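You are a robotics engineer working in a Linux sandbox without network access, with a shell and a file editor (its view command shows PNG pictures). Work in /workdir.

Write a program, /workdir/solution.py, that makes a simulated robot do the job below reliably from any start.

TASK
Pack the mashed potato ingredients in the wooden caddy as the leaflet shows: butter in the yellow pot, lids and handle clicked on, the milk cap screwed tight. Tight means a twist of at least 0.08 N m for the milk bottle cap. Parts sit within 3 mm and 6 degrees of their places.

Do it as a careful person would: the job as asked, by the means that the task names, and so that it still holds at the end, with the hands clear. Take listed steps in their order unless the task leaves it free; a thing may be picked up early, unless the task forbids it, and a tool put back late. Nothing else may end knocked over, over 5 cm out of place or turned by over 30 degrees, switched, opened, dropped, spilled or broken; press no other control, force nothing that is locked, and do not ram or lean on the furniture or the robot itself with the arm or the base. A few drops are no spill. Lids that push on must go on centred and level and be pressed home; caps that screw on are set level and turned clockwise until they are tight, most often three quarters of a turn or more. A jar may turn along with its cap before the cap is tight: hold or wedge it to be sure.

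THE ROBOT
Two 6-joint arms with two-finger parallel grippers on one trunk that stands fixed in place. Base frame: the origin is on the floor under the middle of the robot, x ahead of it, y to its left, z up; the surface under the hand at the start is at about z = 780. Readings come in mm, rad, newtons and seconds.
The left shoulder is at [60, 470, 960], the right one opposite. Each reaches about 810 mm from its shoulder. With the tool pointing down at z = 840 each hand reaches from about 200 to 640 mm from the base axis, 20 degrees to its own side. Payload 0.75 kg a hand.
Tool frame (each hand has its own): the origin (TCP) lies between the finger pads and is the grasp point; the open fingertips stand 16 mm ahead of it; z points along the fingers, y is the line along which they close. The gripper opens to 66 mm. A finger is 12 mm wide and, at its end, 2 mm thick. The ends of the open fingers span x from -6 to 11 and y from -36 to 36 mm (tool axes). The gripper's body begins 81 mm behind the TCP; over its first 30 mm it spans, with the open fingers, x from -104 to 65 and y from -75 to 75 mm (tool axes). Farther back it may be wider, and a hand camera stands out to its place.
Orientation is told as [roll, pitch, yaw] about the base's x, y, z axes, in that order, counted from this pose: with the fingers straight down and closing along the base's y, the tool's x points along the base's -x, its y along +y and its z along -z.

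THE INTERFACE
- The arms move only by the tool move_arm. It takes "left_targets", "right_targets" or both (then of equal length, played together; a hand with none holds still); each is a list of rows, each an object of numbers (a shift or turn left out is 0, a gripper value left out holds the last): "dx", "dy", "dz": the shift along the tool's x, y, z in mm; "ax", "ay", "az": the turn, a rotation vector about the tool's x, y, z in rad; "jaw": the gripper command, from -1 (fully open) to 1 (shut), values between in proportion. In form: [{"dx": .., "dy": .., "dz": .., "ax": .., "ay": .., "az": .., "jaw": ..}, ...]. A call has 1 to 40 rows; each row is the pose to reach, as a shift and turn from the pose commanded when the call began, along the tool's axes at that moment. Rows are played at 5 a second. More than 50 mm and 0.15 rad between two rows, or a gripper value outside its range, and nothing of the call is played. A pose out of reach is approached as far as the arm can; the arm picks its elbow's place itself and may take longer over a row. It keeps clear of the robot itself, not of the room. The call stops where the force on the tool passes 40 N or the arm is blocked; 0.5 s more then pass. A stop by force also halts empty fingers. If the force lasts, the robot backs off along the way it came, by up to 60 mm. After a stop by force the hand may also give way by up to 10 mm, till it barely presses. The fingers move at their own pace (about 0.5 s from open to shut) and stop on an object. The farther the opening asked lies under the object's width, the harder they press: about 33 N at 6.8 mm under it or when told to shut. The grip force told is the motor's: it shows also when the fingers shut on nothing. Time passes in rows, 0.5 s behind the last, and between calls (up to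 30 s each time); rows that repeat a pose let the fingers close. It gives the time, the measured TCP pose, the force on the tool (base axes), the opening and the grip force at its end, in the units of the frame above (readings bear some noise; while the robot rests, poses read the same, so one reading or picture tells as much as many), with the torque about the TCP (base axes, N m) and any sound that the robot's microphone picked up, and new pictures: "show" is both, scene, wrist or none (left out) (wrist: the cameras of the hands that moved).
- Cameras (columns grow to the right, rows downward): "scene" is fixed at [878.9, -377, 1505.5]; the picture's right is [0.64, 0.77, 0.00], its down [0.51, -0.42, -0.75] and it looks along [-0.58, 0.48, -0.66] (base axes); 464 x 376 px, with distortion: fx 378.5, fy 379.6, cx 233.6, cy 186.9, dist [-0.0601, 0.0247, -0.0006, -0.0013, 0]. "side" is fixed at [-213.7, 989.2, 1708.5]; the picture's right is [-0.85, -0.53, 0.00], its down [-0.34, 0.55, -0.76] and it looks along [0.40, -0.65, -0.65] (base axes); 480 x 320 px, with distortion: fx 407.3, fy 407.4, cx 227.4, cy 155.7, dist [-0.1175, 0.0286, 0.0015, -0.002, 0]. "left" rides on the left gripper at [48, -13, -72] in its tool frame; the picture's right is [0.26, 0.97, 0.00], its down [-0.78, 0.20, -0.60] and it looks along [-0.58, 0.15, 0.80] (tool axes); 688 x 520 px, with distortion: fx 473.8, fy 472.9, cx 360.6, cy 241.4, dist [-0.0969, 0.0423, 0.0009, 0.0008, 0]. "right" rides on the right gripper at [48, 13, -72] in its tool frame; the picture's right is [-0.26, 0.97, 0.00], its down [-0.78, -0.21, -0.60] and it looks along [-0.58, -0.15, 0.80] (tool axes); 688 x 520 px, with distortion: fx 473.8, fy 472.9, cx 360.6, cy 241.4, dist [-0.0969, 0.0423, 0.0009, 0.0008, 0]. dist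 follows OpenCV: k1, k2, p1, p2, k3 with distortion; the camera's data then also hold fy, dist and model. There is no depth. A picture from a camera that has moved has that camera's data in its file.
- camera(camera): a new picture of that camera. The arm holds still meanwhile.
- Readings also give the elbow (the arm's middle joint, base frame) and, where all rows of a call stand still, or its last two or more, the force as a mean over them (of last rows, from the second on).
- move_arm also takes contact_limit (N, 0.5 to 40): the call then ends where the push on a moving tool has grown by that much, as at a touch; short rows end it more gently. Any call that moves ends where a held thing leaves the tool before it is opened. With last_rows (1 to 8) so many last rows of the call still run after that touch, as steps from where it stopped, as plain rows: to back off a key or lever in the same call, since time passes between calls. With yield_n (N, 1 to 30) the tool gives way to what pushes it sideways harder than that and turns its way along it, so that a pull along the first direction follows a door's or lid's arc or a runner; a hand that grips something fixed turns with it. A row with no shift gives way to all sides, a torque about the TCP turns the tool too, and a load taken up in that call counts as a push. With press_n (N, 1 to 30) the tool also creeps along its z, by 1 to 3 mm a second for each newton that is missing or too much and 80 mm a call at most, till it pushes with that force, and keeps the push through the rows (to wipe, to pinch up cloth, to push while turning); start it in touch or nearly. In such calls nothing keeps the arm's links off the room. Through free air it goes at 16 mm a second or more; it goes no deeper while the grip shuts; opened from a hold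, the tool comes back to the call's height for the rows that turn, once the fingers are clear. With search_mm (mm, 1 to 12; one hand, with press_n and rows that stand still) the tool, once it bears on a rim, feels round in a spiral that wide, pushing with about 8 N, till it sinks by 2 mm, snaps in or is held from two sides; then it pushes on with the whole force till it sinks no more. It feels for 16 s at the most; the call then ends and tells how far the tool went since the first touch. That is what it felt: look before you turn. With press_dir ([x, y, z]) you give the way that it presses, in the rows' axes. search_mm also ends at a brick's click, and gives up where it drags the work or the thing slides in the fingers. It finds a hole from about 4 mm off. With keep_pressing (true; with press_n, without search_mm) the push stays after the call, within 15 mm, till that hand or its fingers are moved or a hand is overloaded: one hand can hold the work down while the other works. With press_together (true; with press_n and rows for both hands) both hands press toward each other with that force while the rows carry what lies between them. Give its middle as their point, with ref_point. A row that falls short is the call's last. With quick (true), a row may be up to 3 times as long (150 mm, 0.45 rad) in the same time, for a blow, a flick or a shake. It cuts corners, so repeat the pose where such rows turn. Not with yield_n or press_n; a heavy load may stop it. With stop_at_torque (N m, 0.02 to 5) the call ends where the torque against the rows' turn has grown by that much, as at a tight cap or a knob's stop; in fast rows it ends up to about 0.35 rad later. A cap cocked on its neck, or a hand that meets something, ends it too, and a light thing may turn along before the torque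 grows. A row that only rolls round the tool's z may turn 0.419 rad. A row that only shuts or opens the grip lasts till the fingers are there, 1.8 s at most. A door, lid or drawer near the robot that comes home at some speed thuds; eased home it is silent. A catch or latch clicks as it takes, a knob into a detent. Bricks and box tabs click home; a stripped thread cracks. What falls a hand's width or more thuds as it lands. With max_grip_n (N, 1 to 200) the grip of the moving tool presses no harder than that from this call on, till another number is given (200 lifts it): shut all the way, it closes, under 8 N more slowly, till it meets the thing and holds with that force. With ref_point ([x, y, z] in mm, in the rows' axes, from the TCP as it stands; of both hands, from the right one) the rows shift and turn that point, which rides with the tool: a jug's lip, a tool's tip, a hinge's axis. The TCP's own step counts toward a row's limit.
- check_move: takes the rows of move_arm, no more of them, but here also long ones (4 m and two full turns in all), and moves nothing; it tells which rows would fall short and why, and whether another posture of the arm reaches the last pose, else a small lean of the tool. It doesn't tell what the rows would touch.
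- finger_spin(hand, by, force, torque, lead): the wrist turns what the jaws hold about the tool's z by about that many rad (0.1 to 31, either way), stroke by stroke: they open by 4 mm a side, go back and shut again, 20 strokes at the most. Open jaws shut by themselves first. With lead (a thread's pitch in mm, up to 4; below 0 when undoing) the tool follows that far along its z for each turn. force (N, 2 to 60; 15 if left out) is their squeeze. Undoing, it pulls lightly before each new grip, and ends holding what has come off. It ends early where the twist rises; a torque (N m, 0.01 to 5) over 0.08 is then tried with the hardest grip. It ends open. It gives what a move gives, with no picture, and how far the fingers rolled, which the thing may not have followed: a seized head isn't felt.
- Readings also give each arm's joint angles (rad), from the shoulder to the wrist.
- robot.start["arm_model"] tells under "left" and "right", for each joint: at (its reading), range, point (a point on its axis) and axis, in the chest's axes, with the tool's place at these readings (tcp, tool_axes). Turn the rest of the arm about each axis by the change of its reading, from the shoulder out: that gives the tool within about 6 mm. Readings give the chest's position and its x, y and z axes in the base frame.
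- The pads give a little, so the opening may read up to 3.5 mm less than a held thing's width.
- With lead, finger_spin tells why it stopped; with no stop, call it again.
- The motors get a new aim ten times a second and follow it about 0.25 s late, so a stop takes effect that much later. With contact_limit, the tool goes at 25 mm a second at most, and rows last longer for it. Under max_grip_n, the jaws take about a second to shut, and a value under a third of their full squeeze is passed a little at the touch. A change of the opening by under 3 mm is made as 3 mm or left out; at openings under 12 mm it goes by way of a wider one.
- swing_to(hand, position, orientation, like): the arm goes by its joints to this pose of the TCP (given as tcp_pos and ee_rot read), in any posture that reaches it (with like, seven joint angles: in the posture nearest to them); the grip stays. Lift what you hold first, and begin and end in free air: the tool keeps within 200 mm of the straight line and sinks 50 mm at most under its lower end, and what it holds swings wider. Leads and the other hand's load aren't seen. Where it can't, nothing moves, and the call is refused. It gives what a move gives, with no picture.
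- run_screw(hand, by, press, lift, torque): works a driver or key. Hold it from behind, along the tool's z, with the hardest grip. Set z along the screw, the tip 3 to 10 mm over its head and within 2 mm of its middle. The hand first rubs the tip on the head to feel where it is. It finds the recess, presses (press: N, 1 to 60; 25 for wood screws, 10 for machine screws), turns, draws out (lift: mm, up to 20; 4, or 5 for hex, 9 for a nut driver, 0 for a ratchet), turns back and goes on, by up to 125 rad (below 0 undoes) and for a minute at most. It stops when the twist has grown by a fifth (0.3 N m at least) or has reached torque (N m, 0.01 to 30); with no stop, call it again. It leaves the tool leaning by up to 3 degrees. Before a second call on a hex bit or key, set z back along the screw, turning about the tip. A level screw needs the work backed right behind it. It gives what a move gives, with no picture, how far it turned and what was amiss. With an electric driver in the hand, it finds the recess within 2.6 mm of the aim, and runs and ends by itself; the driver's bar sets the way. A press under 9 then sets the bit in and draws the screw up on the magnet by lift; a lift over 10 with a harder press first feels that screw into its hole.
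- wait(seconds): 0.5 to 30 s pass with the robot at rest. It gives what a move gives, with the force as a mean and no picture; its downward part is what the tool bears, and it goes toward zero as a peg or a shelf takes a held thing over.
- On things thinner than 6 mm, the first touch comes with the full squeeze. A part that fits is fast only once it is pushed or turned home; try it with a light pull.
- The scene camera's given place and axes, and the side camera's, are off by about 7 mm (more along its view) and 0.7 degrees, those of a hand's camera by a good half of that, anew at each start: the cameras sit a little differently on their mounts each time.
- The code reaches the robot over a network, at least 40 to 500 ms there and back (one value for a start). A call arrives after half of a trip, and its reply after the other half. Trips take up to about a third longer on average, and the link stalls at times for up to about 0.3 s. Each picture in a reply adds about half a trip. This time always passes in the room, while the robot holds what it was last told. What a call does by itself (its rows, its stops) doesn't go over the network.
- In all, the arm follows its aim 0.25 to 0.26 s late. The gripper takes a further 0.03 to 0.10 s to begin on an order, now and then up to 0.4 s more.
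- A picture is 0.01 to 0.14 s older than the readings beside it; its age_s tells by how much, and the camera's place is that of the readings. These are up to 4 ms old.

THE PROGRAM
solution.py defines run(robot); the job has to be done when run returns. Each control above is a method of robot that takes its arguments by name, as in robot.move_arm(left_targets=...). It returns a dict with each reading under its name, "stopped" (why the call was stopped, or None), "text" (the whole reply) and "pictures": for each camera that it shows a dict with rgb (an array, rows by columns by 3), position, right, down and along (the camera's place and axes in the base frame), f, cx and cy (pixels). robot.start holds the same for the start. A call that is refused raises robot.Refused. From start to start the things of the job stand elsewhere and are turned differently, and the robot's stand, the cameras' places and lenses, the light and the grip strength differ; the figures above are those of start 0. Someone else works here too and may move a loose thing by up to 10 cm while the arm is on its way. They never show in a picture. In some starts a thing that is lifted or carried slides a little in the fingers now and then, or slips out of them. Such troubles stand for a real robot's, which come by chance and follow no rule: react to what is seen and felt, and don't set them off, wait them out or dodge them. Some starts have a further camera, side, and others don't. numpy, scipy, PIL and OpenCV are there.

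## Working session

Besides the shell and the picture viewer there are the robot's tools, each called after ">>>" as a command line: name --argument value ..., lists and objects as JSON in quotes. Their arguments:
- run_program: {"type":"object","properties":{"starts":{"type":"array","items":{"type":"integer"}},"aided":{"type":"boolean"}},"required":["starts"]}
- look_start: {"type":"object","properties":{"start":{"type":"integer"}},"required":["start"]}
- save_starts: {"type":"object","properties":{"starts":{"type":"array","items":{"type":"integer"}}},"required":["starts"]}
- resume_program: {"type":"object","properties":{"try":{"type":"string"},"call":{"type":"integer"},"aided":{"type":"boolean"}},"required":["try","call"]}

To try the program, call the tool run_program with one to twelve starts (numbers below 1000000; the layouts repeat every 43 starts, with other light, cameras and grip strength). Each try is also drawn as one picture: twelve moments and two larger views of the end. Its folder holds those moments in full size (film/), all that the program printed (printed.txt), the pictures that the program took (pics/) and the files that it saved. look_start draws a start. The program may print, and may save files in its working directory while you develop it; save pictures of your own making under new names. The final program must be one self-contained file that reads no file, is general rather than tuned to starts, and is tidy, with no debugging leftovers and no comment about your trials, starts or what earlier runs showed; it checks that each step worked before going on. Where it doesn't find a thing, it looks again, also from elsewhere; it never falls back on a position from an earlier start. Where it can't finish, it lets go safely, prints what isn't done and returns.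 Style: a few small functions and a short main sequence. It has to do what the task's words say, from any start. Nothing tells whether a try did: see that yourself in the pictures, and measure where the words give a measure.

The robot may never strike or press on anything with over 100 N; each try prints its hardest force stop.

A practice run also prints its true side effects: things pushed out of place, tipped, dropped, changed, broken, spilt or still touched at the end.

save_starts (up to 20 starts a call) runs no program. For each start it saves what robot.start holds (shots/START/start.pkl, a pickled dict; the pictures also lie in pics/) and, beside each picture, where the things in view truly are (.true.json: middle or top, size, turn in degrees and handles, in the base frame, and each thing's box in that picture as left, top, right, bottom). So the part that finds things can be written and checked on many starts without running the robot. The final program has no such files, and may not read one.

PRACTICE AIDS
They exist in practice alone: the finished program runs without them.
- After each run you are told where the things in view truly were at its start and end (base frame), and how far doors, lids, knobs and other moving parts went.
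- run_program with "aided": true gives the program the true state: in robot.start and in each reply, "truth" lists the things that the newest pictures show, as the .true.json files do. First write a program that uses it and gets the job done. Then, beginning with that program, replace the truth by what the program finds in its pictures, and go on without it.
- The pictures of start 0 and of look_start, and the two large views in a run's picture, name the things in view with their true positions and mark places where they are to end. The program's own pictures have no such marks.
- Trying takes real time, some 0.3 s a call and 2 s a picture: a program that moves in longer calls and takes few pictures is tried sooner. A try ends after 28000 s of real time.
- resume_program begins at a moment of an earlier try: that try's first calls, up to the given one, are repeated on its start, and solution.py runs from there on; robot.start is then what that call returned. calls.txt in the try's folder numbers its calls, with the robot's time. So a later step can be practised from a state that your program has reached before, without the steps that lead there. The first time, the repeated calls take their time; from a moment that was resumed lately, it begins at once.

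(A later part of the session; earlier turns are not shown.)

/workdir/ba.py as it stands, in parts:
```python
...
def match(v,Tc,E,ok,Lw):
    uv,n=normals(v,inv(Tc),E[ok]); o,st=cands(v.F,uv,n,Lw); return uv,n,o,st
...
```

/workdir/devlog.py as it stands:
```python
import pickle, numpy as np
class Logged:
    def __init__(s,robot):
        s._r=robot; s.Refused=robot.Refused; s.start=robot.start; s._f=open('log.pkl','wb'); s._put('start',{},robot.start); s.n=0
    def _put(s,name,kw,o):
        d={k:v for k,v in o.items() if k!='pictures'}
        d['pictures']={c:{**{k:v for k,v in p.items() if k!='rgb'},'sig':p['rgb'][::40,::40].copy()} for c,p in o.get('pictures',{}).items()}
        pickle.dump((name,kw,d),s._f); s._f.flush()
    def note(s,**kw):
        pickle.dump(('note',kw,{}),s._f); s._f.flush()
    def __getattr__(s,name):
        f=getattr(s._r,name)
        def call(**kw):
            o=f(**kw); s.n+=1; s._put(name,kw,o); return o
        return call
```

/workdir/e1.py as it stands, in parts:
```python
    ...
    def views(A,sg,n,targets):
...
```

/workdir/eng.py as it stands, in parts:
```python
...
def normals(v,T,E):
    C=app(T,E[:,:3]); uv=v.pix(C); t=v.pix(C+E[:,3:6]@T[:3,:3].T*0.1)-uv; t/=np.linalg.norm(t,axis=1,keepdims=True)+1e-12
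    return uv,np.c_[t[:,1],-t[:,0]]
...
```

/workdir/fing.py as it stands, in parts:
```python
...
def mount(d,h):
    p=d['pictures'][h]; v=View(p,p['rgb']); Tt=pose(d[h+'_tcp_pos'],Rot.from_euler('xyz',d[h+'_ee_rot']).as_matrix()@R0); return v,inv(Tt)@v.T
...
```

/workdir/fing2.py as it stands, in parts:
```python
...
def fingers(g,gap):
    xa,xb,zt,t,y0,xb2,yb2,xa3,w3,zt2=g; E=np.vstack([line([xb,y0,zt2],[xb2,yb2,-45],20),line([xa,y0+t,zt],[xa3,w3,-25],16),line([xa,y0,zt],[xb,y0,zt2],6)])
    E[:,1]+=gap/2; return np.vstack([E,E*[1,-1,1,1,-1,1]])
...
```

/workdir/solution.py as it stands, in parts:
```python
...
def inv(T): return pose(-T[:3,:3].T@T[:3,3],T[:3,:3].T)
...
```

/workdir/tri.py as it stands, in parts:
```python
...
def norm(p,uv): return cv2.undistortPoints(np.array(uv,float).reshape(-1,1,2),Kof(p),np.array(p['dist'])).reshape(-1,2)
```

```bash
cd /workdir
mkdir -p src; cat > src/a_geom.py <<'E'
"""Packs the mash kit into its caddy, in the order of the leaflet.

All places are in the caddy's frame (mm): the origin lies under the caddy's middle on the board's top, x points away
from the robot, y to its left, z up. Each arm learns its own errors from pictures of the caddy and the board.
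"""
import cv2
import numpy as np
from scipy.spatial import ConvexHull
from scipy.spatial.transform import Rotation


# ---------------------------------------------------------------- poses

X, Y, Z = np.eye(3)
DOWN = np.diag([-1.0, 1.0, -1.0])


def turn(vector):
    return cv2.Rodrigues(np.asarray(vector, float))[0]


def pose(place=(0, 0, 0), axes=np.eye(3)):
    T = np.eye(4)
    T[:3, :3], T[:3, 3] = axes, place
    return T


def inverse(T):
    return pose(-T[:3, :3].T @ T[:3, 3], T[:3, :3].T)


def apply(T, points):
    return points @ T[:3, :3].T + T[:3, 3]


def from_twist(x):
    return pose(x[:3], turn(x[3:]))


def to_twist(T):
    return np.concatenate([T[:3, 3], Rotation.from_matrix(T[:3, :3]).as_rotvec()])


def shifted(T, by):
    return pose(T[:3, 3] + by, T[:3, :3])


def between(A, B, share):
    return A @ from_twist(to_twist(inverse(A) @ B) * share)


def unit(v):
    return v / (np.linalg.norm(v, axis=-1, keepdims=True) + 1e-12)


def spread(*deviations):
    return np.diag(np.square(deviations))


def in_outer_frame(T, covariance):
    """A twist's covariance in the frame T, told in the frame that T is given in."""
    R = T[:3, :3]
    A = np.block([[R, np.cross(T[:3, 3], R.T).T], [np.zeros((3, 3)), R]])
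    return A @ covariance @ A.T


def slopes(function, x, steps):
    """The Jacobian of a pose-valued function, as twists in the outer frame."""
    back = inverse(function(x))
    return np.array([to_twist(function(x + d) @ back) / step for d, step in zip(np.diag(steps), steps)]).T


# ---------------------------------------------------------------- shapes

class Solid:
    """A convex body, for hiding and for collisions."""

    def __init__(self, corners):
        self.corners = np.array(corners, float)
        planes = ConvexHull(self.corners).equations
        self.planes = planes[np.unique(planes.round(4), axis=0, return_index=True)[1]]

    def distance(self, points):
        return (points @ self.planes[:, :3].T + self.planes[:, 3]).max(-1)

    def hides(self, eye, points, grown):
        a = self.planes[:, :3] @ eye + self.planes[:, 3] - grown
        b = points @ self.planes[:, :3].T + self.planes[:, 3] - grown
        t = a / (a - b + 1e-12)
        enter = np.where((a > 0) & (b < 0), t, 0).max(1)
        leave = np.where((a < 0) & (b > 0), t, 1).min(1)
        return (enter < leave) & ~((a > 0) & (b > 0)).any(1)


class Shape:
    """Solids, edge samples (point, direction), outlines of round bodies, and coloured surface samples."""

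    def __init__(self, solids=(), lines=(), cones=(), skin=()):
        self.solids, self.lines, self.cones, self.skin = list(solids), list(lines), list(cones), list(skin)

    def __add__(self, other):
        return Shape(self.solids + other.solids, self.lines + other.lines, self.cones + other.cones,
                     self.skin + other.skin)

    def edges(self, eye):
        found = list(self.lines)
        for T, r0, z0, r1, z1 in self.cones:
            x, y, z = apply(inverse(T), eye)
            cosine = (r0 + (r1 - r0) / (z1 - z0) * (z - z0)) / max(np.hypot(x, y), 1e-6)
            for side in (1, -1) if abs(cosine) < 1 else ():
                angle = np.arctan2(y, x) + side * np.arccos(cosine)
                out = np.array([np.cos(angle), np.sin(angle), 0])
                found.append(line(apply(T, r0 * out + z0 * Z), apply(T, r1 * out + z1 * Z), 3))
        return np.vstack(found)

    def hides(self, eye, points, grown=-0.4):
        hidden = np.zeros(len(points), bool)
        for solid in self.solids:
            hidden |= solid.hides(eye, points, grown)
        return hidden

    def distance(self, points):
        return np.min([solid.distance(points) for solid in self.solids], axis=0)


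def line(a, b, gap):
    a, b = np.array(a, float), np.array(b, float)
    n = max(int(np.linalg.norm(b - a) / gap), 1)
    return np.c_[a + np.outer((np.arange(n) + 0.5) / n, b - a), np.tile(unit(b - a), (n, 1))]


def circle(radius, z, n, T=np.eye(4)):
    angle = np.arange(n) * 2 * np.pi / n
    out = np.c_[np.cos(angle), np.sin(angle), np.zeros(n)]
    return np.c_[apply(T, radius * out + z * Z), np.cross(Z, out) @ T[:3, :3].T]


def corners(xs, ys, zs):
    return np.array([[x, y, z] for x in xs for y in ys for z in zs], float)


def frame(xs, ys, z, gap):
    ring = corners(xs, ys, [z])[[0, 1, 3, 2]]
    return [line(a, b, gap) for a, b in zip(ring, np.roll(ring, 1, axis=0))]


def block(xs, ys, zs):
    return Shape([Solid(corners(xs, ys, zs))])


def box(xs, ys, zs, gap=3):
    uprights = [line(c, [c[0], c[1], zs[1]], gap) for c in corners(xs, ys, zs[:1])]
    return block(xs, ys, zs) + Shape(lines=frame(xs, ys, zs[0], gap) + frame(xs, ys, zs[1], gap) + uprights)


def turned(profile, rims, T=np.eye(4)):
    """A body of revolution from (radius, height) pairs; rims are the circles that show as edges."""
    shape = Shape(lines=[circle(r, z, int(10 + 1.4 * r), T) for r, z in rims])
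    for (r0, z0), (r1, z1) in zip(profile, profile[1:]):
        if z1 > z0:
            ends = np.vstack([circle(r0, z0, 16, T), circle(r1, z1, 16, T)])[:, :3]
            shape += Shape([Solid(ends)], cones=[(T, r0, z0, r1, z1)])
    return shape
E
cat > src/b_model.py <<'E'


# ---------------------------------------------------------------- the kit and the gripper

BOARD_X, BOARD_Y, TABLE = (-115, 174), (-420, 420), -12
WALL_TOP, FLOOR = 33, 7


def caddy_shape():
    outer, inner = ((-79, 79), (-116, 116)), ((-71.2, 71.2), (-108.4, 108.4))
    shape = Shape(lines=frame(*outer, WALL_TOP, 5) + frame(*inner, WALL_TOP, 6) + frame(*outer, 0, 7))
    shape.lines += [line(c, c + WALL_TOP * Z, 5) for c in corners(*outer, [0])]
    shape += block(*outer, (0, FLOOR))
    for side in (1, -1):
        shape += block((side * inner[0][1], side * outer[0][1]), outer[1], (0, WALL_TOP))
        shape += block(outer[0], (side * inner[1][1], side * outer[1][1]), (0, WALL_TOP))
        shape += turned([(9.5, 0), (9.5, 33.4)], [(9.5, 33.4)], pose([0, side * 125.2, 0]))
    return shape


def board_shape():
    shape = block(BOARD_X, BOARD_Y, (TABLE, 0)) + Shape(lines=frame(BOARD_X, BOARD_Y, 0, 8))
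    for side in (1, -1):
        shape += turned([(11, 0), (11, 27.3)], [(11, 27.3), (11, 0)], pose([144.5, side * 125.2, 0]))
    return shape


def finger_shape(gap):
    """Both fingers in the tool's frame."""
    blade = [[8.5, 0, 15.9], [-1.2, 0, 15.9], [8.5, 2.2, 15.9], [-1.2, 2.2, 15.9], [-23.4, 6.1, -45],
             [17, 19.4, -25], [17, 4, -25], [-30, 8, -64], [21, 35, -64], [-30, 35, -64]]
    knuckle = [[x, y, z] for y in (4, 24) for x, z in ((16, -33), (22, -40), (25, -50), (24, -80), (-30, -80))]
    shape = Shape()
    for side in (1, -1):
        own = [(np.array(points) + gap / 2 * Y) * [1, side, 1] for points in (blade, knuckle)]
        outline = [line(own[0][a], own[0][b], 2) for a, b in ((1, 4), (2, 5), (0, 1))]
        shape += Shape([Solid(points) for points in own], outline)
    return shape


SCENE = caddy_shape() + board_shape()
E
cat > src/c_view.py <<'E'


# ---------------------------------------------------------------- pictures

class View:
    """One picture of a hand's camera, with the camera's pose and the fingers that stand in front of it."""

    def __init__(self, picture, mount, gap):
        self.rgb = picture["rgb"]
        self.size = np.array(self.rgb.shape[1::-1])
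        self.focal = np.array([picture["f"], picture.get("fy", picture["f"])])
        self.centre = np.array([picture["cx"], picture["cy"]])
        self.lens = np.array(picture.get("dist", np.zeros(5)))
        self.pose, self.mount, self.gap = np.eye(4), mount, gap
        self.fingers = finger_shape(gap)
        self.covers = []
        logs = np.log(cv2.GaussianBlur(self.rgb.astype(np.float32), (0, 0), 0.7) + 30)
        grey = logs.mean(2, keepdims=True)
        self.layers = np.dstack([0.6 * grey, 2 * (logs - grey)])

    def pixels(self, points):
        """Where points in the camera's frame fall in the picture."""
        x = points[..., :2] / np.maximum(points[..., 2:], 1e-3)
        r2 = np.minimum((x * x).sum(-1, keepdims=True), 4)
        k1, k2, p1, p2 = self.lens[:4]
        skew = 2 * (x[..., :1] * p2 + x[..., 1:] * p1)
        return (x * (1 + k1 * r2 + k2 * r2 * r2 + skew) + r2 * [p2, p1]) * self.focal + self.centre

    def frames(self, points):
        uv = self.pixels(points)
        return (points[..., 2] > 15) & ((uv > 4) & (uv < self.size - 5)).all(-1)

    def sees(self, points, bodies):
        """Which points lie in the picture, hidden neither by the fingers nor by the (shape, pose) pairs."""
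        seen = self.frames(apply(inverse(self.pose), points))
        for shape, T, grown in [(self.fingers, self.pose @ inverse(self.mount), 0.7)] + [(*b, -0.4) for b in bodies]:
            back = inverse(T)
            seen[seen] = ~shape.hides(apply(back, self.pose[:3, 3]), apply(back, points[seen]), grown)
        return seen

    def outline(self, T, edges):
        """Pixels and normals of edge samples whose frame is T, seen from the camera."""
        points = apply(T, edges[:, :3])
        uv = self.pixels(points)
        along = unit(self.pixels(points + 0.1 * edges[:, 3:] @ T[:3, :3].T) - uv)
        return uv, along[:, ::-1] * [1, -1]

    def steps(self, uv, normals, reach):
        """The four strongest steps of colour along each normal: their offsets and strengths."""
        offsets = np.arange(-reach - 2, reach + 3)
        profile = 0
        for aside in range(-2, 3):
            at = (uv[:, None] + offsets[:, None] * normals[:, None] + aside * normals[:, None, ::-1] * [1, -1])
            profile += cv2.remap(self.layers, at.astype(np.float32), None, cv2.INTER_LINEAR,
                                 borderMode=cv2.BORDER_REPLICATE) / 5
        slope = np.linalg.norm(profile[:, 2:] - profile[:, :-2], axis=2)
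        a, b, c = slope[:, :-2], slope[:, 1:-1], slope[:, 2:]
        peaks = np.where((b >= a) & (b > c), b, 0)
        exact = offsets[2:-2] + np.clip(0.5 * (a - c) / np.minimum(a - 2 * b + c, -1e-6), -0.5, 0.5)
        best = np.argsort(-peaks, axis=1)[:, :4]
        return np.take_along_axis(exact, best, 1), np.take_along_axis(peaks, best, 1)


class Match:
    """The edges of a shape that one view shows, with the steps of colour near them."""

    def __init__(self, view, shape, T, bodies, width, hidden=True):
        self.view = view
        edges = shape.edges(apply(inverse(T), view.pose[:3, 3]))
        points = apply(T, edges[:, :3])
        seen = view.sees(points, [(shape, T)] + bodies) if hidden else view.frames(apply(inverse(view.pose), points))
        self.points = edges[seen, :3]
        if seen.any():
            self.uv, self.normals = view.outline(inverse(view.pose) @ T, edges[seen])
            self.offsets, self.strengths = view.steps(self.uv, self.normals, int(2 + 1.8 * width))

    def pull(self, T, width):
        """Jacobian, residuals (pixels) and weights for a twist in the shape's frame."""
        own = inverse(self.view.pose) @ T
        points = apply(own, self.points)
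        uv = self.view.pixels(points)
        gradient = np.stack([((self.view.pixels(points + 0.01 * axis) - uv) * self.normals).sum(1) * 100
                             for axis in own[:3, :3].T], axis=1)
        misses = self.offsets - ((uv - self.uv) * self.normals).sum(1, keepdims=True)
        merit = np.minimum(self.strengths / 0.1, 1) ** 2 * np.exp(-0.5 * (misses / width) ** 2)
        pick = np.arange(len(uv)), merit.argmax(1)
        return np.c_[gradient, np.cross(self.points, gradient)], misses[pick], merit[pick]


class Fit:
    """The pose near a guess at which a shape's edges best lie on those of the views."""

    def __init__(self, shape, guess, doubt, views, bodies=(), widths=(4, 2, 1), hidden=True):
        self.pose, prior = guess, np.linalg.inv(doubt)
        for width in widths:
            matches = [Match(view, shape, self.pose, list(bodies) + view.covers, width, hidden) for view in views]
            matches = [match for match in matches if len(match.points)]
            self.count, self.quality, self.knowledge = 0, 0.0, np.zeros((6, 6))
            for _ in range(4 if matches else 0):
                J, misses, merit = map(np.concatenate, zip(*(match.pull(self.pose, width) for match in matches)))
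                weighted = J.T * merit / (width ** 2 + 2 * misses ** 2)
                self.count, self.quality, self.knowledge = len(merit), merit.mean(), weighted @ J
                pull = weighted @ misses + prior @ to_twist(inverse(self.pose) @ guess)
                self.pose = self.pose @ from_twist(np.linalg.solve(self.knowledge + prior, pull))
        self.doubt = np.linalg.inv(self.knowledge + prior)
E
cat > src/d_arm.py <<'E'


# ---------------------------------------------------------------- the arms

OPEN = 66.0
SLACK = np.array([2.0, 13.0, 5.0, 2.0, 3.5, 3.0]) / 1000
ERROR_SIZES = np.array([40, 40, 8, 0.012, 0.012, 0.08, 0.04, 0.04, 0.06, 0.06, 0.07, 1, 1, 1.5, 0.004, 0.004])
VIEW_NOISE = spread(0.4, 0.4, 0.5, 0.0015, 0.0015, 0.001)


class Arm:
    """An arm in terms of its read joint angles, and the errors that lead from these to its true pose."""

    def __init__(self, robot, hand):
        self.robot, self.hand, self.side = robot, hand, 1 if hand == "left" else -1
        model = robot.start["arm_model"][hand]
        points = np.array(model["point"] + [model["tcp"]])[[1, 3, 5, 7]]
        self.shoulder = points[0] + robot.start["chest position"]
        self.lengths = np.linalg.norm(np.diff(points, axis=0), axis=1)
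        self.base, self.errors, self.error_doubt = pose(self.shoulder), np.zeros(16), spread(*ERROR_SIZES)
        self.sightings, self.play, self.grip_limit = [], np.zeros(6), 200
        self.read(robot.start)
        picture = robot.start["pictures"][hand]
        axes = Rotation.from_matrix(np.array([picture[key] for key in ("right", "down", "along")]).T).as_matrix()
        self.mount = inverse(self.true(self.joints)) @ pose(picture["position"], axes)

    def read(self, reply):
        axes = Rotation.from_euler("xyz", reply[self.hand + "_ee_rot"]).as_matrix() @ DOWN
        self.joints = self.solve(pose(reply[self.hand + "_tcp_pos"] - self.shoulder, axes))
        self.gap, self.reply = reply[self.hand + "_finger_gap"], reply

    # kinematics

    def chain(self, q):
        """The tool's pose from the shoulder, for joint angles counted from the arm standing straight up."""
        swivel = turn(q[0] * Z)
        upper, fore = swivel @ turn(q[1] * Y), swivel @ turn((q[1] + q[2]) * Y)
        tool = fore @ turn(q[3] * Z) @ turn(q[4] * Y) @ turn(q[5] * Z)
        return pose(self.lengths @ [upper[:, 2], fore[:, 2], tool[:, 2]], tool)

    def solve(self, T):
        a, b, c = self.lengths
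        wrist = T[:3, 3] - c * T[:3, 2]
        elbow = np.arccos(np.clip((wrist @ wrist - a * a - b * b) / (2 * a * b), -1, 1))
        swivel = np.arctan2(wrist[1], wrist[0])
        lean = np.arctan2(np.hypot(*wrist[:2]), wrist[2]) - np.arctan2(b * np.sin(elbow), a + b * np.cos(elbow))
        R = (turn(swivel * Z) @ turn((lean + elbow) * Y)).T @ T[:3, :3]
        return np.array([swivel, lean, elbow, np.arctan2(R[1, 2], R[0, 2]), np.arccos(np.clip(R[2, 2], -1, 1)),
                         np.arctan2(R[2, 1], -R[2, 0])])

    def true(self, q, errors=None):
        e = self.errors if errors is None else errors
        return self.base @ pose(e[:3], turn([e[3], e[4], 0])) @ self.chain(q + e[5:11]) @ from_twist([*e[11:], 0])

    def angles(self, T):
        """The readings at which the tool truly is at T."""
        e = self.errors
        root = self.base @ pose(e[:3], turn([e[3], e[4], 0]))
        return self.solve(inverse(root) @ T @ inverse(from_twist([*e[11:], 0]))) - e[5:11]

    @property
    def tool(self):
        return self.true(self.joints)

    def room(self, q):
        """How far (rad) a posture lies inside the joints' ranges and away from the stretched arm and wrist."""
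        elbow = min(q[2], q[2] + self.errors[7])
        return min(elbow - 0.3, 2.8 - q[2], 1.38 - q[1], 2.2 - abs(q[0]), 1.5 - abs(q[3]), q[4] - 0.3,
                   2.15 - q[4], 2.95 - abs(q[5]))

    # calibration

    def learn(self, camera, knowledge):
        """Takes in where the camera truly is and fits the arm's errors to all such sightings."""
        weight = knowledge @ np.linalg.inv(np.eye(6) + in_outer_frame(camera, VIEW_NOISE) @ knowledge)
        self.sightings.append((self.joints, inverse(camera @ inverse(self.mount)), weight))
        for _ in range(3 if len(self.sightings) < 5 else 1):
            normal = np.diag(ERROR_SIZES ** -2.0)
            pull = -normal @ self.errors
            for q, back, weight in self.sightings:
                J = slopes(lambda e: self.true(q, e), self.errors, ERROR_SIZES / 1000)
                miss = to_twist(self.true(q) @ back)
                weighted = J.T @ weight / (1 + (len(self.sightings) > 4) * (miss @ weight @ miss) / 30)
                normal, pull = normal + weighted @ J, pull - weighted @ miss
            self.errors, self.error_doubt = self.errors + np.linalg.solve(normal, pull), np.linalg.inv(normal)

    def camera_doubt(self):
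        J = slopes(lambda e: self.true(self.joints, e), self.errors, ERROR_SIZES / 1000)
        return J @ self.error_doubt @ J.T + in_outer_frame(self.tool @ self.mount, VIEW_NOISE)

    def snap(self):
        reply = self.robot.move_arm(**{self.hand + "_targets": [{}]}, show="none")
        self.read(reply)
        view = View(self.robot.camera(camera=self.hand)["pictures"][self.hand], self.mount, self.gap)
        view.pose = self.tool @ self.mount
        return view

    # motion

    def play_rows(self, path, gap=None, **options):
        """Plays read joint angles as rows; a joint that turns back is first led through its friction's slack."""
        start, play, last = self.joints, self.play, self.joints
        back, rows = inverse(self.chain(start + play * SLACK)), []
        for q in path:
            play = np.where(np.abs(q - last) > 1e-4, np.clip(play + (q - last) / 0.0015, -1, 1), play)
            shift = to_twist(back @ self.chain(q + play * SLACK))
            rows.append(dict(zip(("dx", "dy", "dz", "ax", "ay", "az"), map(float, shift))))
            last = q
        if gap is not None:
            rows = [dict(row, jaw=float(np.clip(1 - 2 * gap / OPEN, -1, 1))) for row in rows]
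        self.read(self.robot.move_arm(**{self.hand + "_targets": rows}, **options))
        self.play = play
        return self.reply

    def follow(self, path, **options):
        for first in range(0, len(path), 24):
            if self.play_rows(path[first:first + 24], **options)["stopped"]:
                return False
        return True

    def arc(self, goal, pace=1.0):
        """A smooth way through joint space."""
        shares = np.linspace(0, 1, 9)
        poses = [self.chain(self.joints + share * (goal - self.joints)) for share in shares]
        moves = np.array([to_twist(inverse(A) @ B) for A, B in zip(poses, poses[1:])])
        worst = max(np.linalg.norm(moves[:, :3], axis=1).max() / 36, np.linalg.norm(moves[:, 3:], axis=1).max() / 0.11)
        t = np.linspace(0, 1, int(8 * 1.3 * worst / pace) + 3)[1:]
        eased = t - 0.3 * np.sin(2 * np.pi * t) / (2 * np.pi)
        return [self.joints + share * (goal - self.joints) for share in eased]

    def straight(self, T, step):
        """A straight way for the tool, in rows of so many mm."""
        start = self.tool
        move = to_twist(inverse(start) @ T)
        n = int(max(np.linalg.norm(move[:3]), 300 * np.linalg.norm(move[3:])) / step) + 1
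        return [self.angles(between(start, T, k / n)) for k in range(1, n + 1)]
E
cat > src/e_find.py <<'E'


# ---------------------------------------------------------------- finding the caddy

def sample(view, layer, points):
    """A picture layer's values at points in the camera's frame; zero outside the picture."""
    uv = np.clip(view.pixels(points), 0, view.size - 1).astype(int)
    return layer[uv[..., 1], uv[..., 0]] * view.frames(points)


def unfingered(view):
    """1 where the picture shows something other than the fingers."""
    u, v = np.meshgrid(*(np.arange(2, n, 4.0) for n in view.size))
    matrix = np.array([[view.focal[0], 0, view.centre[0]], [0, view.focal[1], view.centre[1]], [0, 0, 1]])
    rays = cv2.undistortPoints(np.dstack([u, v]).reshape(-1, 1, 2), matrix, view.lens)[:, 0]
    hidden = view.fingers.hides(view.mount[:3, 3], apply(view.mount, 300 * np.c_[rays, np.ones(len(rays))]), 1.0)
    return cv2.resize(1 - hidden.reshape(u.shape).astype(np.float32), tuple(view.size.tolist()))


def climb(score, doubt, rounds=7, tries=150):
    """The twist that scores best, by sampling ever more narrowly from a Gaussian."""
    random, root = np.random.default_rng(0), np.linalg.cholesky(doubt)
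    middle, width = np.zeros(6), np.full(6, 1.3)
    for _ in range(rounds):
        draws = middle + width * random.normal(size=(tries, 6))
        elite = draws[np.argsort([0.002 * z @ z - score(root @ z) for z in draws])[:tries // 8]]
        middle, width = elite.mean(0), 0.7 * elite.std(0) + 0.3 * width
    return root @ middle


def caddy_score(view):
    """A function that tells how well a pose of the caddy puts red-brown inside its outline and pale wood around."""
    logs = np.log(cv2.GaussianBlur(view.rgb.astype(np.float32), (0, 0), 2) + 8)
    clear = unfingered(view)
    red = (np.clip(logs[..., 0] - logs[..., 1], 0.2, 0.6) - 0.4) * 5 * clear
    wood = np.clip((logs[..., 1] - logs[..., 2]) * 6, 0, 1) * np.maximum(-red, 0)
    inner = np.vstack(frame((-76, 76), (-113, 113), WALL_TOP, 10) + frame((-45, 45), (-80, 80), WALL_TOP, 16))[:, :3]
    outer = np.vstack(frame((-86, 86), (-123, 123), 0, 10) + frame((-84, 84), (-121, 121), WALL_TOP, 10))[:, :3]
    body, back = block((-81, 81), (-118, 118), (-1, WALL_TOP + 1)), inverse(view.pose)

    def score(T):
        around = outer[~body.hides(apply(inverse(T), view.pose[:3, 3]), outer)]
        inside = sample(view, red, apply(back @ T, inner)).mean()
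        return (inside + sample(view, wood - np.maximum(red, 0), apply(back @ T, around)).mean()) / 2
    return score


def fit_mount(arm, views):
    """Finds how the camera sits on the hand from the fingers in its pictures."""
    for view in views:
        view.pose = arm.mount
    shape, doubt = finger_shape(views[0].gap), in_outer_frame(arm.mount, spread(2.5, 2.5, 5, 0.008, 0.008, 0.008))
    starts = [pose(arm.mount[:3, :3] @ c) for c in corners((-3, 0, 3), (-3, 0, 3), (0,))]
    fits = [Fit(shape, T, doubt, views, widths=(14, 8, 4, 2, 1, 1), hidden=False) for T in starts]
    best = max(fits, key=lambda fit: fit.quality)
    arm.mount = inverse(best.pose) @ arm.mount
    for view in views:
        view.mount = arm.mount
    return best.quality > 0.4


def locate(arm, view, bodies):
    """Corrects the view's pose by the edges of the caddy and board, and lets the arm learn from it."""
    doubt, predicted, widths = arm.camera_doubt(), view.pose, (3, 2, 1)
    if np.trace(in_outer_frame(inverse(pose(view.pose[:3, 3] + 300 * view.pose[:3, 2])), doubt)[:3, :3]) > 12:
        score = caddy_score(view)
        view.pose = inverse(from_twist(climb(lambda x: score(from_twist(x)), doubt))) @ view.pose
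        widths = (8, 6, 4, 3, 2, 1, 1)
    fit = Fit(SCENE, np.eye(4), doubt, [view], bodies, widths)
    view.quality = fit.quality, fit.count
    if fit.quality > 0.45 and fit.count > 40:
        view.pose = inverse(fit.pose) @ view.pose
        arm.learn(view.pose, fit.knowledge)
        return True
    view.pose = predicted
    return False


def search_caddy(view):
    """The caddy's rough pose in the frame of the view's pose, and how well it scores."""
    score = caddy_score(view)
    poses = [pose([x, y, 792], turn(yaw * Z)) for x in range(240, 640, 16) for y in range(-260, 260, 16)
             for yaw in (-0.25, 0, 0.25)]
    best = max(poses, key=score)
    best = best @ from_twist(climb(lambda x: score(best @ from_twist(x)), spread(8, 8, 3, 1e-4, 1e-4, 0.1), 4, 80))
    return best, score(best)


def camera_pose(arm, target, distance, heading, dip):
    """The tool's pose at which the camera looks at target from that far, along a heading and so far below level."""
    along = turn(heading * Z) @ turn(dip * Y) @ X
    right = turn(heading * Z) @ Y
    camera = pose(target - distance * along, np.array([right, np.cross(along, right), along]).T)
    return camera @ inverse(arm.mount)
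E
cat > t_survey.py <<'E'


def goto(arm, T):
    q = arm.angles(T)
    if arm.room(q) < 0: print('no room', arm.hand, q); return False
    arm.follow(arm.arc(q) + [q] * 2); return True


def run(robot):
    import time, pickle
    robot = Logged(robot)
    arms = [Arm(robot, h) for h in ('left', 'right')]
    out = []
    def keep(arm, v, tag):
        out.append(dict(hand=arm.hand, pose=v.pose, mount=arm.mount, gap=v.gap, q=arm.joints, tag=tag, quality=getattr(v,'quality',None), call=robot.n))
    for arm in arms:
        goto(arm, pose([300, arm.side * 330, 1080], DOWN))
    for arm in arms:
        t=time.time()
        v0 = View(robot.start['pictures'][arm.hand], arm.mount, 66)
        goto(arm, camera_pose(arm, np.array([420, 0, 792]), 430, -arm.side * 0.9, 1.05))
        v = arm.snap()
        ok = fit_mount(arm, [v0, v]); v.pose = arm.tool @ arm.mount
        T, sc = search_caddy(v)
        arm.base = inverse(T) @ arm.base; v.pose = arm.tool @ arm.mount
        print(arm.hand, ok, to_twist(T).round(2), round(sc, 2), locate(arm, v, []), v.quality, time.time()-t); keep(arm, v, 'first')
        s = arm.side
        for tg, d, hd, dip in [((0, 0, 0), 340, 0.9, 1.1), ((0, 20, 0), 300, 1.5, 1.0), ((0, 60, 0), 300, 0.3, 1.15), ((20, 190, 0), 340, 0.5, 1.2), ((20, 270, 0), 340, 1.4, 1.15), ((20,400,0),330,1.4,1.15), ((20, 400, 0), 300, 0.0, 1.15), ((30, 290, 0), 300, 0.0, 1.1)]:
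            if not goto(arm, camera_pose(arm, np.array(tg) * [1, s, 1], d, -s * hd, dip)): continue
            v = arm.snap(); p = v.pose; ok = locate(arm, v, [])
            print(' ', tg, ok, np.round(v.quality, 2), (to_twist(inverse(p) @ v.pose) * [1, 1, 1, 57, 57, 57]).round(2)); keep(arm, v, 'survey')
        print(' errors', arm.errors.round(3), time.time()-t)
    pickle.dump((out, [(a.base, a.errors, a.mount, a.sightings) for a in arms]), open('views.pkl', 'wb'))
E
cat > build.sh <<'E'
#!/bin/bash
cd /workdir
if [ -n "$1" ]; then cat src/*.py devlog.py "$@" > solution.py; else cat src/*.py > solution.py; fi
cat src/*.py > lib.py
python3 -m py_compile solution.py && wc -l solution.py
E
chmod +x build.sh; ./build.sh t_survey.py
```

```text
587 solution.py
```

>>> run_program --starts '[3,0]' --aided true

```text
start 3: the program ran to its end; ended at 71 s after 44 calls; force stops 0; side effects: none; picture: runs/008_start3/film.png
truly, at the start (base frame, mm): long divider middle [660.0, -330.0, 811.0], turned -90.0 degrees; short divider middle [615.0, -330.0, 811.0], turned -90.0 degrees; short divider middle [570.0, -330.0, 811.0], turned -90.0 degrees; garlic pot middle [453.0, 325.0, 820.0], turned -90.0 degrees; celery leaves pot middle [453.0, 240.0, 820.0], turned -90.0 degrees; cream cheese pot middle [453.0, 155.0, 820.0], turned -90.0 degrees; butter pot middle [543.0, 325.0, 820.0], turned -90.0 degrees; butter cube middle [543.0, 240.0, 804.0], turned -78.0 degrees; small milk bottle middle [463.0, -245.0, 837.0], turned -90.0 degrees; salt shaker middle [573.0, -522.0, 794.0], turned 178.0 degrees; pepper shaker middle [518.0, -527.0, 811.0], turned 108.0 degrees; purple pot lid middle [633.0, 240.0, 798.0], turned -90.0 degrees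; green pot lid middle [543.0, 155.0, 798.0], turned -90.0 degrees; blue pot lid middle [633.0, 325.0, 798.0], turned -90.0 degrees; yellow pot lid middle [633.0, 155.0, 798.0], turned -90.0 degrees; milk bottle cap middle [448.0, -315.0, 799.0], turned -90.0 degrees
truly, at the end (base frame, mm): long divider middle [660.0, -330.0, 811.0], turned -90.0 degrees; short divider middle [615.0, -330.0, 811.0], turned -90.0 degrees; short divider middle [570.0, -330.0, 811.0], turned -90.0 degrees; garlic pot middle [453.0, 325.0, 820.0], turned -90.0 degrees; celery leaves pot middle [453.0, 240.0, 820.0], turned -90.0 degrees; cream cheese pot middle [453.0, 155.0, 820.0], turned -90.0 degrees; butter pot middle [543.0, 325.0, 820.0], turned -90.0 degrees; butter cube middle [543.0, 240.0, 804.0], turned -78.0 degrees; small milk bottle middle [463.0, -245.0, 837.0], turned -90.0 degrees; salt shaker middle [573.0, -522.0, 794.0], turned 178.0 degrees; pepper shaker middle [518.0, -527.0, 811.0], turned 108.0 degrees; purple pot lid middle [633.0, 240.0, 798.0], turned -90.0 degrees; green pot lid middle [543.0, 155.0, 798.0], turned -90.0 degrees; blue pot lid middle [633.0, 325.0, 798.0], turned -90.0 degrees; yellow pot lid middle [633.0, 155.0, 798.0], turned -90.0 degrees; milk bottle cap middle [448.0, -315.0, 799.0], turned -90.0 degrees
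left True [ 5.3317e+02 -2.2790e+01  7.9085e+02  0.0000e+00  0.0000e+00 -2.0000e-02] 0.28 False (np.float64(0.43447131848037757), 466) 6.2535080909729
no room left [-0.78863839  1.18026217  0.          0.01868108  2.12625571  0.40367588]
no room left [-0.67173466  1.24151734  0.          0.04881636  1.94746194  1.12921272]
no room left [-0.76628398  1.22735697  0.         -0.11353202  2.1040535  -0.23110445]
no room left [-0.5474859   1.01273     0.24388931 -0.01550417  2.15033243  0.22923667]
  (20, 270, 0) False [3.60e-01 4.22e+02] [0. 0. 0. 0. 0. 0.]
  (20, 400, 0) False [1.80e-01 3.05e+02] [0. 0. 0. 0. 0. 0.]
  (20, 400, 0) False [2.00e-01 3.39e+02] [0. 0. 0. 0. 0. 0.]
  (30, 290, 0) False [2.50e-01 3.44e+02] [0. 0. 0. 0. 0. 0.]
 errors [0. 0. 0. 0. 0. 0. 0. 0. 0. 0. 0. 0. 0. 0. 0. 0.] 23.07445001602173
right True [508.02 -52.88 785.4   -0.    -0.    -0.  ] 0.37 True (np.float64(0.6709166083955684), 610) 5.5387043952941895
  (0, 0, 0) True [  0.74 566.  ] [ 0.57  0.35  0.94 -0.09 -0.05  0.1 ]
  (0, 20, 0) True [  0.77 478.  ] [ 1.44 -2.07  0.08 -0.06  0.08 -0.17]
  (0, 60, 0) True [  0.79 434.  ] [-0.46  0.04 -0.01 -0.18  0.   -0.04]
  (20, 190, 0) True [  0.76 398.  ] [ 0.33  0.32 -1.26 -0.05 -0.15 -0.06]
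  (20, 270, 0) True [  0.78 378.  ] [ 1.72  1.46 -0.2   0.34 -0.13  0.06]
  (20, 400, 0) True [  0.72 143.  ] [ 0.46  0.85  0.41  0.1   0.07 -0.01]
  (20, 400, 0) True [ 0.69 93.  ] [ 0.25  0.17 -0.38 -0.09  0.03  0.01]
  (30, 290, 0) True [  0.54 118.  ] [ 0.09  0.01 -0.2  -0.08 -0.   -0.07]
 errors [-1.2793e+01 -1.5790e+00 -2.5990e+00 -4.0000e-03  7.0000e-03 -3.0000e-03
 -5.0000e-03  7.0000e-03  1.0000e-03 -2.3000e-02  1.6000e-02 -1.9900e-01
  9.5000e-02 -5.5400e-01 -1.0000e-03 -3.0000e-03] 31.492506980895996

start 0: the program ran to its end; ended at 86 s after 56 calls; force stops 0; side effects: none; picture: runs/008_start0/film.png
truly, at the start (base frame, mm): long divider middle [460.0, -180.0, 811.0], turned -90.0 degrees; short divider middle [415.0, -180.0, 811.0], turned -90.0 degrees; short divider middle [370.0, -180.0, 811.0], turned -90.0 degrees; garlic pot middle [262.0, 501.0, 820.0], turned 151.0 degrees; celery leaves pot middle [253.0, 390.0, 820.0], turned -90.0 degrees; cream cheese pot middle [253.0, 305.0, 820.0], turned -90.0 degrees; butter pot middle [342.0, 464.0, 820.0], turned 167.0 degrees; butter cube middle [343.0, 390.0, 804.0], turned -78.0 degrees; small milk bottle middle [263.0, -95.0, 837.0], turned -90.0 degrees; salt shaker middle [308.0, -220.0, 823.0], turned -90.0 degrees; pepper shaker middle [361.0, -343.0, 811.0], turned -156.0 degrees; purple pot lid middle [433.0, 390.0, 798.0], turned -90.0 degrees; green pot lid middle [343.0, 305.0, 798.0], turned -90.0 degrees; blue pot lid middle [433.0, 475.0, 798.0], turned -90.0 degrees; yellow pot lid middle [433.0, 305.0, 798.0], turned -90.0 degrees; milk bottle cap middle [259.0, -335.0, 794.0], turned -33.0 degrees
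truly, at the end (base frame, mm): long divider middle [460.0, -180.0, 811.0], turned -90.0 degrees; short divider middle [415.0, -180.0, 811.0], turned -90.0 degrees; short divider middle [370.0, -180.0, 811.0], turned -90.0 degrees; garlic pot middle [262.0, 501.0, 820.0], turned 151.0 degrees; celery leaves pot middle [253.0, 390.0, 820.0], turned -90.0 degrees; cream cheese pot middle [253.0, 305.0, 820.0], turned -90.0 degrees; butter pot middle [342.0, 464.0, 820.0], turned 167.0 degrees; butter cube middle [343.0, 390.0, 804.0], turned -78.0 degrees; small milk bottle middle [263.0, -95.0, 837.0], turned -90.0 degrees; salt shaker middle [308.0, -220.0, 823.0], turned -90.0 degrees; pepper shaker middle [361.0, -343.0, 811.0], turned -156.0 degrees; purple pot lid middle [433.0, 390.0, 798.0], turned -90.0 degrees; green pot lid middle [343.0, 305.0, 798.0], turned -90.0 degrees; blue pot lid middle [433.0, 475.0, 798.0], turned -90.0 degrees; yellow pot lid middle [433.0, 305.0, 798.0], turned -90.0 degrees; milk bottle cap middle [259.0, -335.0, 794.0], turned -33.0 degrees
left True [ 3.0099e+02  9.0450e+01  7.9107e+02 -0.0000e+00  0.0000e+00 -4.0000e-02] 0.22 True (np.float64(0.8324008216665169), 418) 6.343684911727905
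  (0, 0, 0) True [  0.77 543.  ] [ 1.28  0.39  0.66  0.15  0.11 -0.01]
  (0, 20, 0) True [  0.79 527.  ] [ 0.38  0.51  0.56  0.05 -0.31  0.18]
  (0, 60, 0) True [  0.8 444. ] [-0.01  0.43 -0.18  0.02  0.19  0.08]
  (20, 190, 0) True [  0.81 388.  ] [-0.93  0.41 -0.11 -0.08  0.12  0.06]
  (20, 270, 0) True [  0.86 383.  ] [ 0.75  1.21 -0.27  0.02 -0.18 -0.04]
  (20, 400, 0) True [  0.9 145. ] [ 0.01  1.09 -0.21 -0.04 -0.07 -0.06]
  (20, 400, 0) True [ 0.91 93.  ] [-0.26 -0.06 -0.09 -0.02 -0.04 -0.02]
  (30, 290, 0) True [  0.74 134.  ] [-0.49  0.12 -0.34  0.06  0.05  0.04]
 errors [-2.519e+00 -3.786e+00 -3.346e+00  7.000e-03  4.000e-03 -5.900e-02
 -9.000e-03  1.000e-03  6.700e-02 -1.000e-03 -3.100e-02  2.800e-01
  1.010e-01  7.500e-02  1.000e-03 -4.000e-03] 33.46870756149292
right True [ 3.1053e+02  8.0200e+01  7.9452e+02 -0.0000e+00 -0.0000e+00 -2.0000e-02] 0.27 True (np.float64(0.48894753454464546), 511) 5.507170915603638
  (0, 0, 0) False [3.10e-01 5.23e+02] [0. 0. 0. 0. 0. 0.]
  (0, 20, 0) False [2.70e-01 5.12e+02] [0. 0. 0. 0. 0. 0.]
  (0, 60, 0) False [2.60e-01 4.11e+02] [0. 0. 0. 0. 0. 0.]
  (20, 190, 0) False [3.40e-01 3.96e+02] [0. 0. 0. 0. 0. 0.]
  (20, 270, 0) False [3.30e-01 3.82e+02] [0. 0. 0. 0. 0. 0.]
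  (20, 400, 0) False [  0.34 165.  ] [0. 0. 0. 0. 0. 0.]
  (20, 400, 0) True [ 0.47 90.  ] [-0.91 -1.52 -1.4  -0.03 -0.27 -0.18]
  (30, 290, 0) False [  0.35 116.  ] [0. 0. 0. 0. 0. 0.]
 errors [-8.262e+00 -5.099e+00  5.620e-01  0.000e+00  9.000e-03 -4.000e-02
  3.000e-02  2.600e-02  5.000e-02 -6.600e-02  2.000e-02 -5.600e-02
 -2.170e-01 -4.000e-03  0.000e+00 -1.000e-03] 36.08844327926636
```

```bash
cd /workdir; for r in $(ls -d runs/008*); do echo $r; cat $r/printed.txt; done
```

```text
runs/008_start0
left True [ 3.0099e+02  9.0450e+01  7.9107e+02 -0.0000e+00  0.0000e+00 -4.0000e-02] 0.22 True (np.float64(0.8324008216665169), 418) 6.343684911727905
  (0, 0, 0) True [  0.77 543.  ] [ 1.28  0.39  0.66  0.15  0.11 -0.01]
  (0, 20, 0) True [  0.79 527.  ] [ 0.38  0.51  0.56  0.05 -0.31  0.18]
  (0, 60, 0) True [  0.8 444. ] [-0.01  0.43 -0.18  0.02  0.19  0.08]
  (20, 190, 0) True [  0.81 388.  ] [-0.93  0.41 -0.11 -0.08  0.12  0.06]
  (20, 270, 0) True [  0.86 383.  ] [ 0.75  1.21 -0.27  0.02 -0.18 -0.04]
  (20, 400, 0) True [  0.9 145. ] [ 0.01  1.09 -0.21 -0.04 -0.07 -0.06]
  (20, 400, 0) True [ 0.91 93.  ] [-0.26 -0.06 -0.09 -0.02 -0.04 -0.02]
  (30, 290, 0) True [  0.74 134.  ] [-0.49  0.12 -0.34  0.06  0.05  0.04]
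 errors [-2.519e+00 -3.786e+00 -3.346e+00  7.000e-03  4.000e-03 -5.900e-02
 -9.000e-03  1.000e-03  6.700e-02 -1.000e-03 -3.100e-02  2.800e-01
  1.010e-01  7.500e-02  1.000e-03 -4.000e-03] 33.46870756149292
right True [ 3.1053e+02  8.0200e+01  7.9452e+02 -0.0000e+00 -0.0000e+00 -2.0000e-02] 0.27 True (np.float64(0.48894753454464546), 511) 5.507170915603638
  (0, 0, 0) False [3.10e-01 5.23e+02] [0. 0. 0. 0. 0. 0.]
  (0, 20, 0) False [2.70e-01 5.12e+02] [0. 0. 0. 0. 0. 0.]
  (0, 60, 0) False [2.60e-01 4.11e+02] [0. 0. 0. 0. 0. 0.]
  (20, 190, 0) False [3.40e-01 3.96e+02] [0. 0. 0. 0. 0. 0.]
  (20, 270, 0) False [3.30e-01 3.82e+02] [0. 0. 0. 0. 0. 0.]
  (20, 400, 0) False [  0.34 165.  ] [0. 0. 0. 0. 0. 0.]
  (20, 400, 0) True [ 0.47 90.  ] [-0.91 -1.52 -1.4  -0.03 -0.27 -0.18]
  (30, 290, 0) False [  0.35 116.  ] [0. 0. 0. 0. 0. 0.]
 errors [-8.262e+00 -5.099e+00  5.620e-01  0.000e+00  9.000e-03 -4.000e-02
  3.000e-02  2.600e-02  5.000e-02 -6.600e-02  2.000e-02 -5.600e-02
 -2.170e-01 -4.000e-03  0.000e+00 -1.000e-03] 36.08844327926636
runs/008_start3
left True [ 5.3317e+02 -2.2790e+01  7.9085e+02  0.0000e+00  0.0000e+00 -2.0000e-02] 0.28 False (np.float64(0.43447131848037757), 466) 6.2535080909729
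no room left [-0.78863839  1.18026217  0.          0.01868108  2.12625571  0.40367588]
no room left [-0.67173466  1.24151734  0.          0.04881636  1.94746194  1.12921272]
no room left [-0.76628398  1.22735697  0.         -0.11353202  2.1040535  -0.23110445]
no room left [-0.5474859   1.01273     0.24388931 -0.01550417  2.15033243  0.22923667]
  (20, 270, 0) False [3.60e-01 4.22e+02] [0. 0. 0. 0. 0. 0.]
  (20, 400, 0) False [1.80e-01 3.05e+02] [0. 0. 0. 0. 0. 0.]
  (20, 400, 0) False [2.00e-01 3.39e+02] [0. 0. 0. 0. 0. 0.]
  (30, 290, 0) False [2.50e-01 3.44e+02] [0. 0. 0. 0. 0. 0.]
 errors [0. 0. 0. 0. 0. 0. 0. 0. 0. 0. 0. 0. 0. 0. 0. 0.] 23.07445001602173
right True [508.02 -52.88 785.4   -0.    -0.    -0.  ] 0.37 True (np.float64(0.6709166083955684), 610) 5.5387043952941895
  (0, 0, 0) True [  0.74 566.  ] [ 0.57  0.35  0.94 -0.09 -0.05  0.1 ]
  (0, 20, 0) True [  0.77 478.  ] [ 1.44 -2.07  0.08 -0.06  0.08 -0.17]
  (0, 60, 0) True [  0.79 434.  ] [-0.46  0.04 -0.01 -0.18  0.   -0.04]
  (20, 190, 0) True [  0.76 398.  ] [ 0.33  0.32 -1.26 -0.05 -0.15 -0.06]
  (20, 270, 0) True [  0.78 378.  ] [ 1.72  1.46 -0.2   0.34 -0.13  0.06]
  (20, 400, 0) True [  0.72 143.  ] [ 0.46  0.85  0.41  0.1   0.07 -0.01]
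  (20, 400, 0) True [ 0.69 93.  ] [ 0.25  0.17 -0.38 -0.09  0.03  0.01]
  (30, 290, 0) True [  0.54 118.  ] [ 0.09  0.01 -0.2  -0.08 -0.   -0.07]
 errors [-1.2793e+01 -1.5790e+00 -2.5990e+00 -4.0000e-03  7.0000e-03 -3.0000e-03
 -5.0000e-03  7.0000e-03  1.0000e-03 -2.3000e-02  1.6000e-02 -1.9900e-01
  9.5000e-02 -5.5400e-01 -1.0000e-03 -3.0000e-03] 31.492506980895996
```

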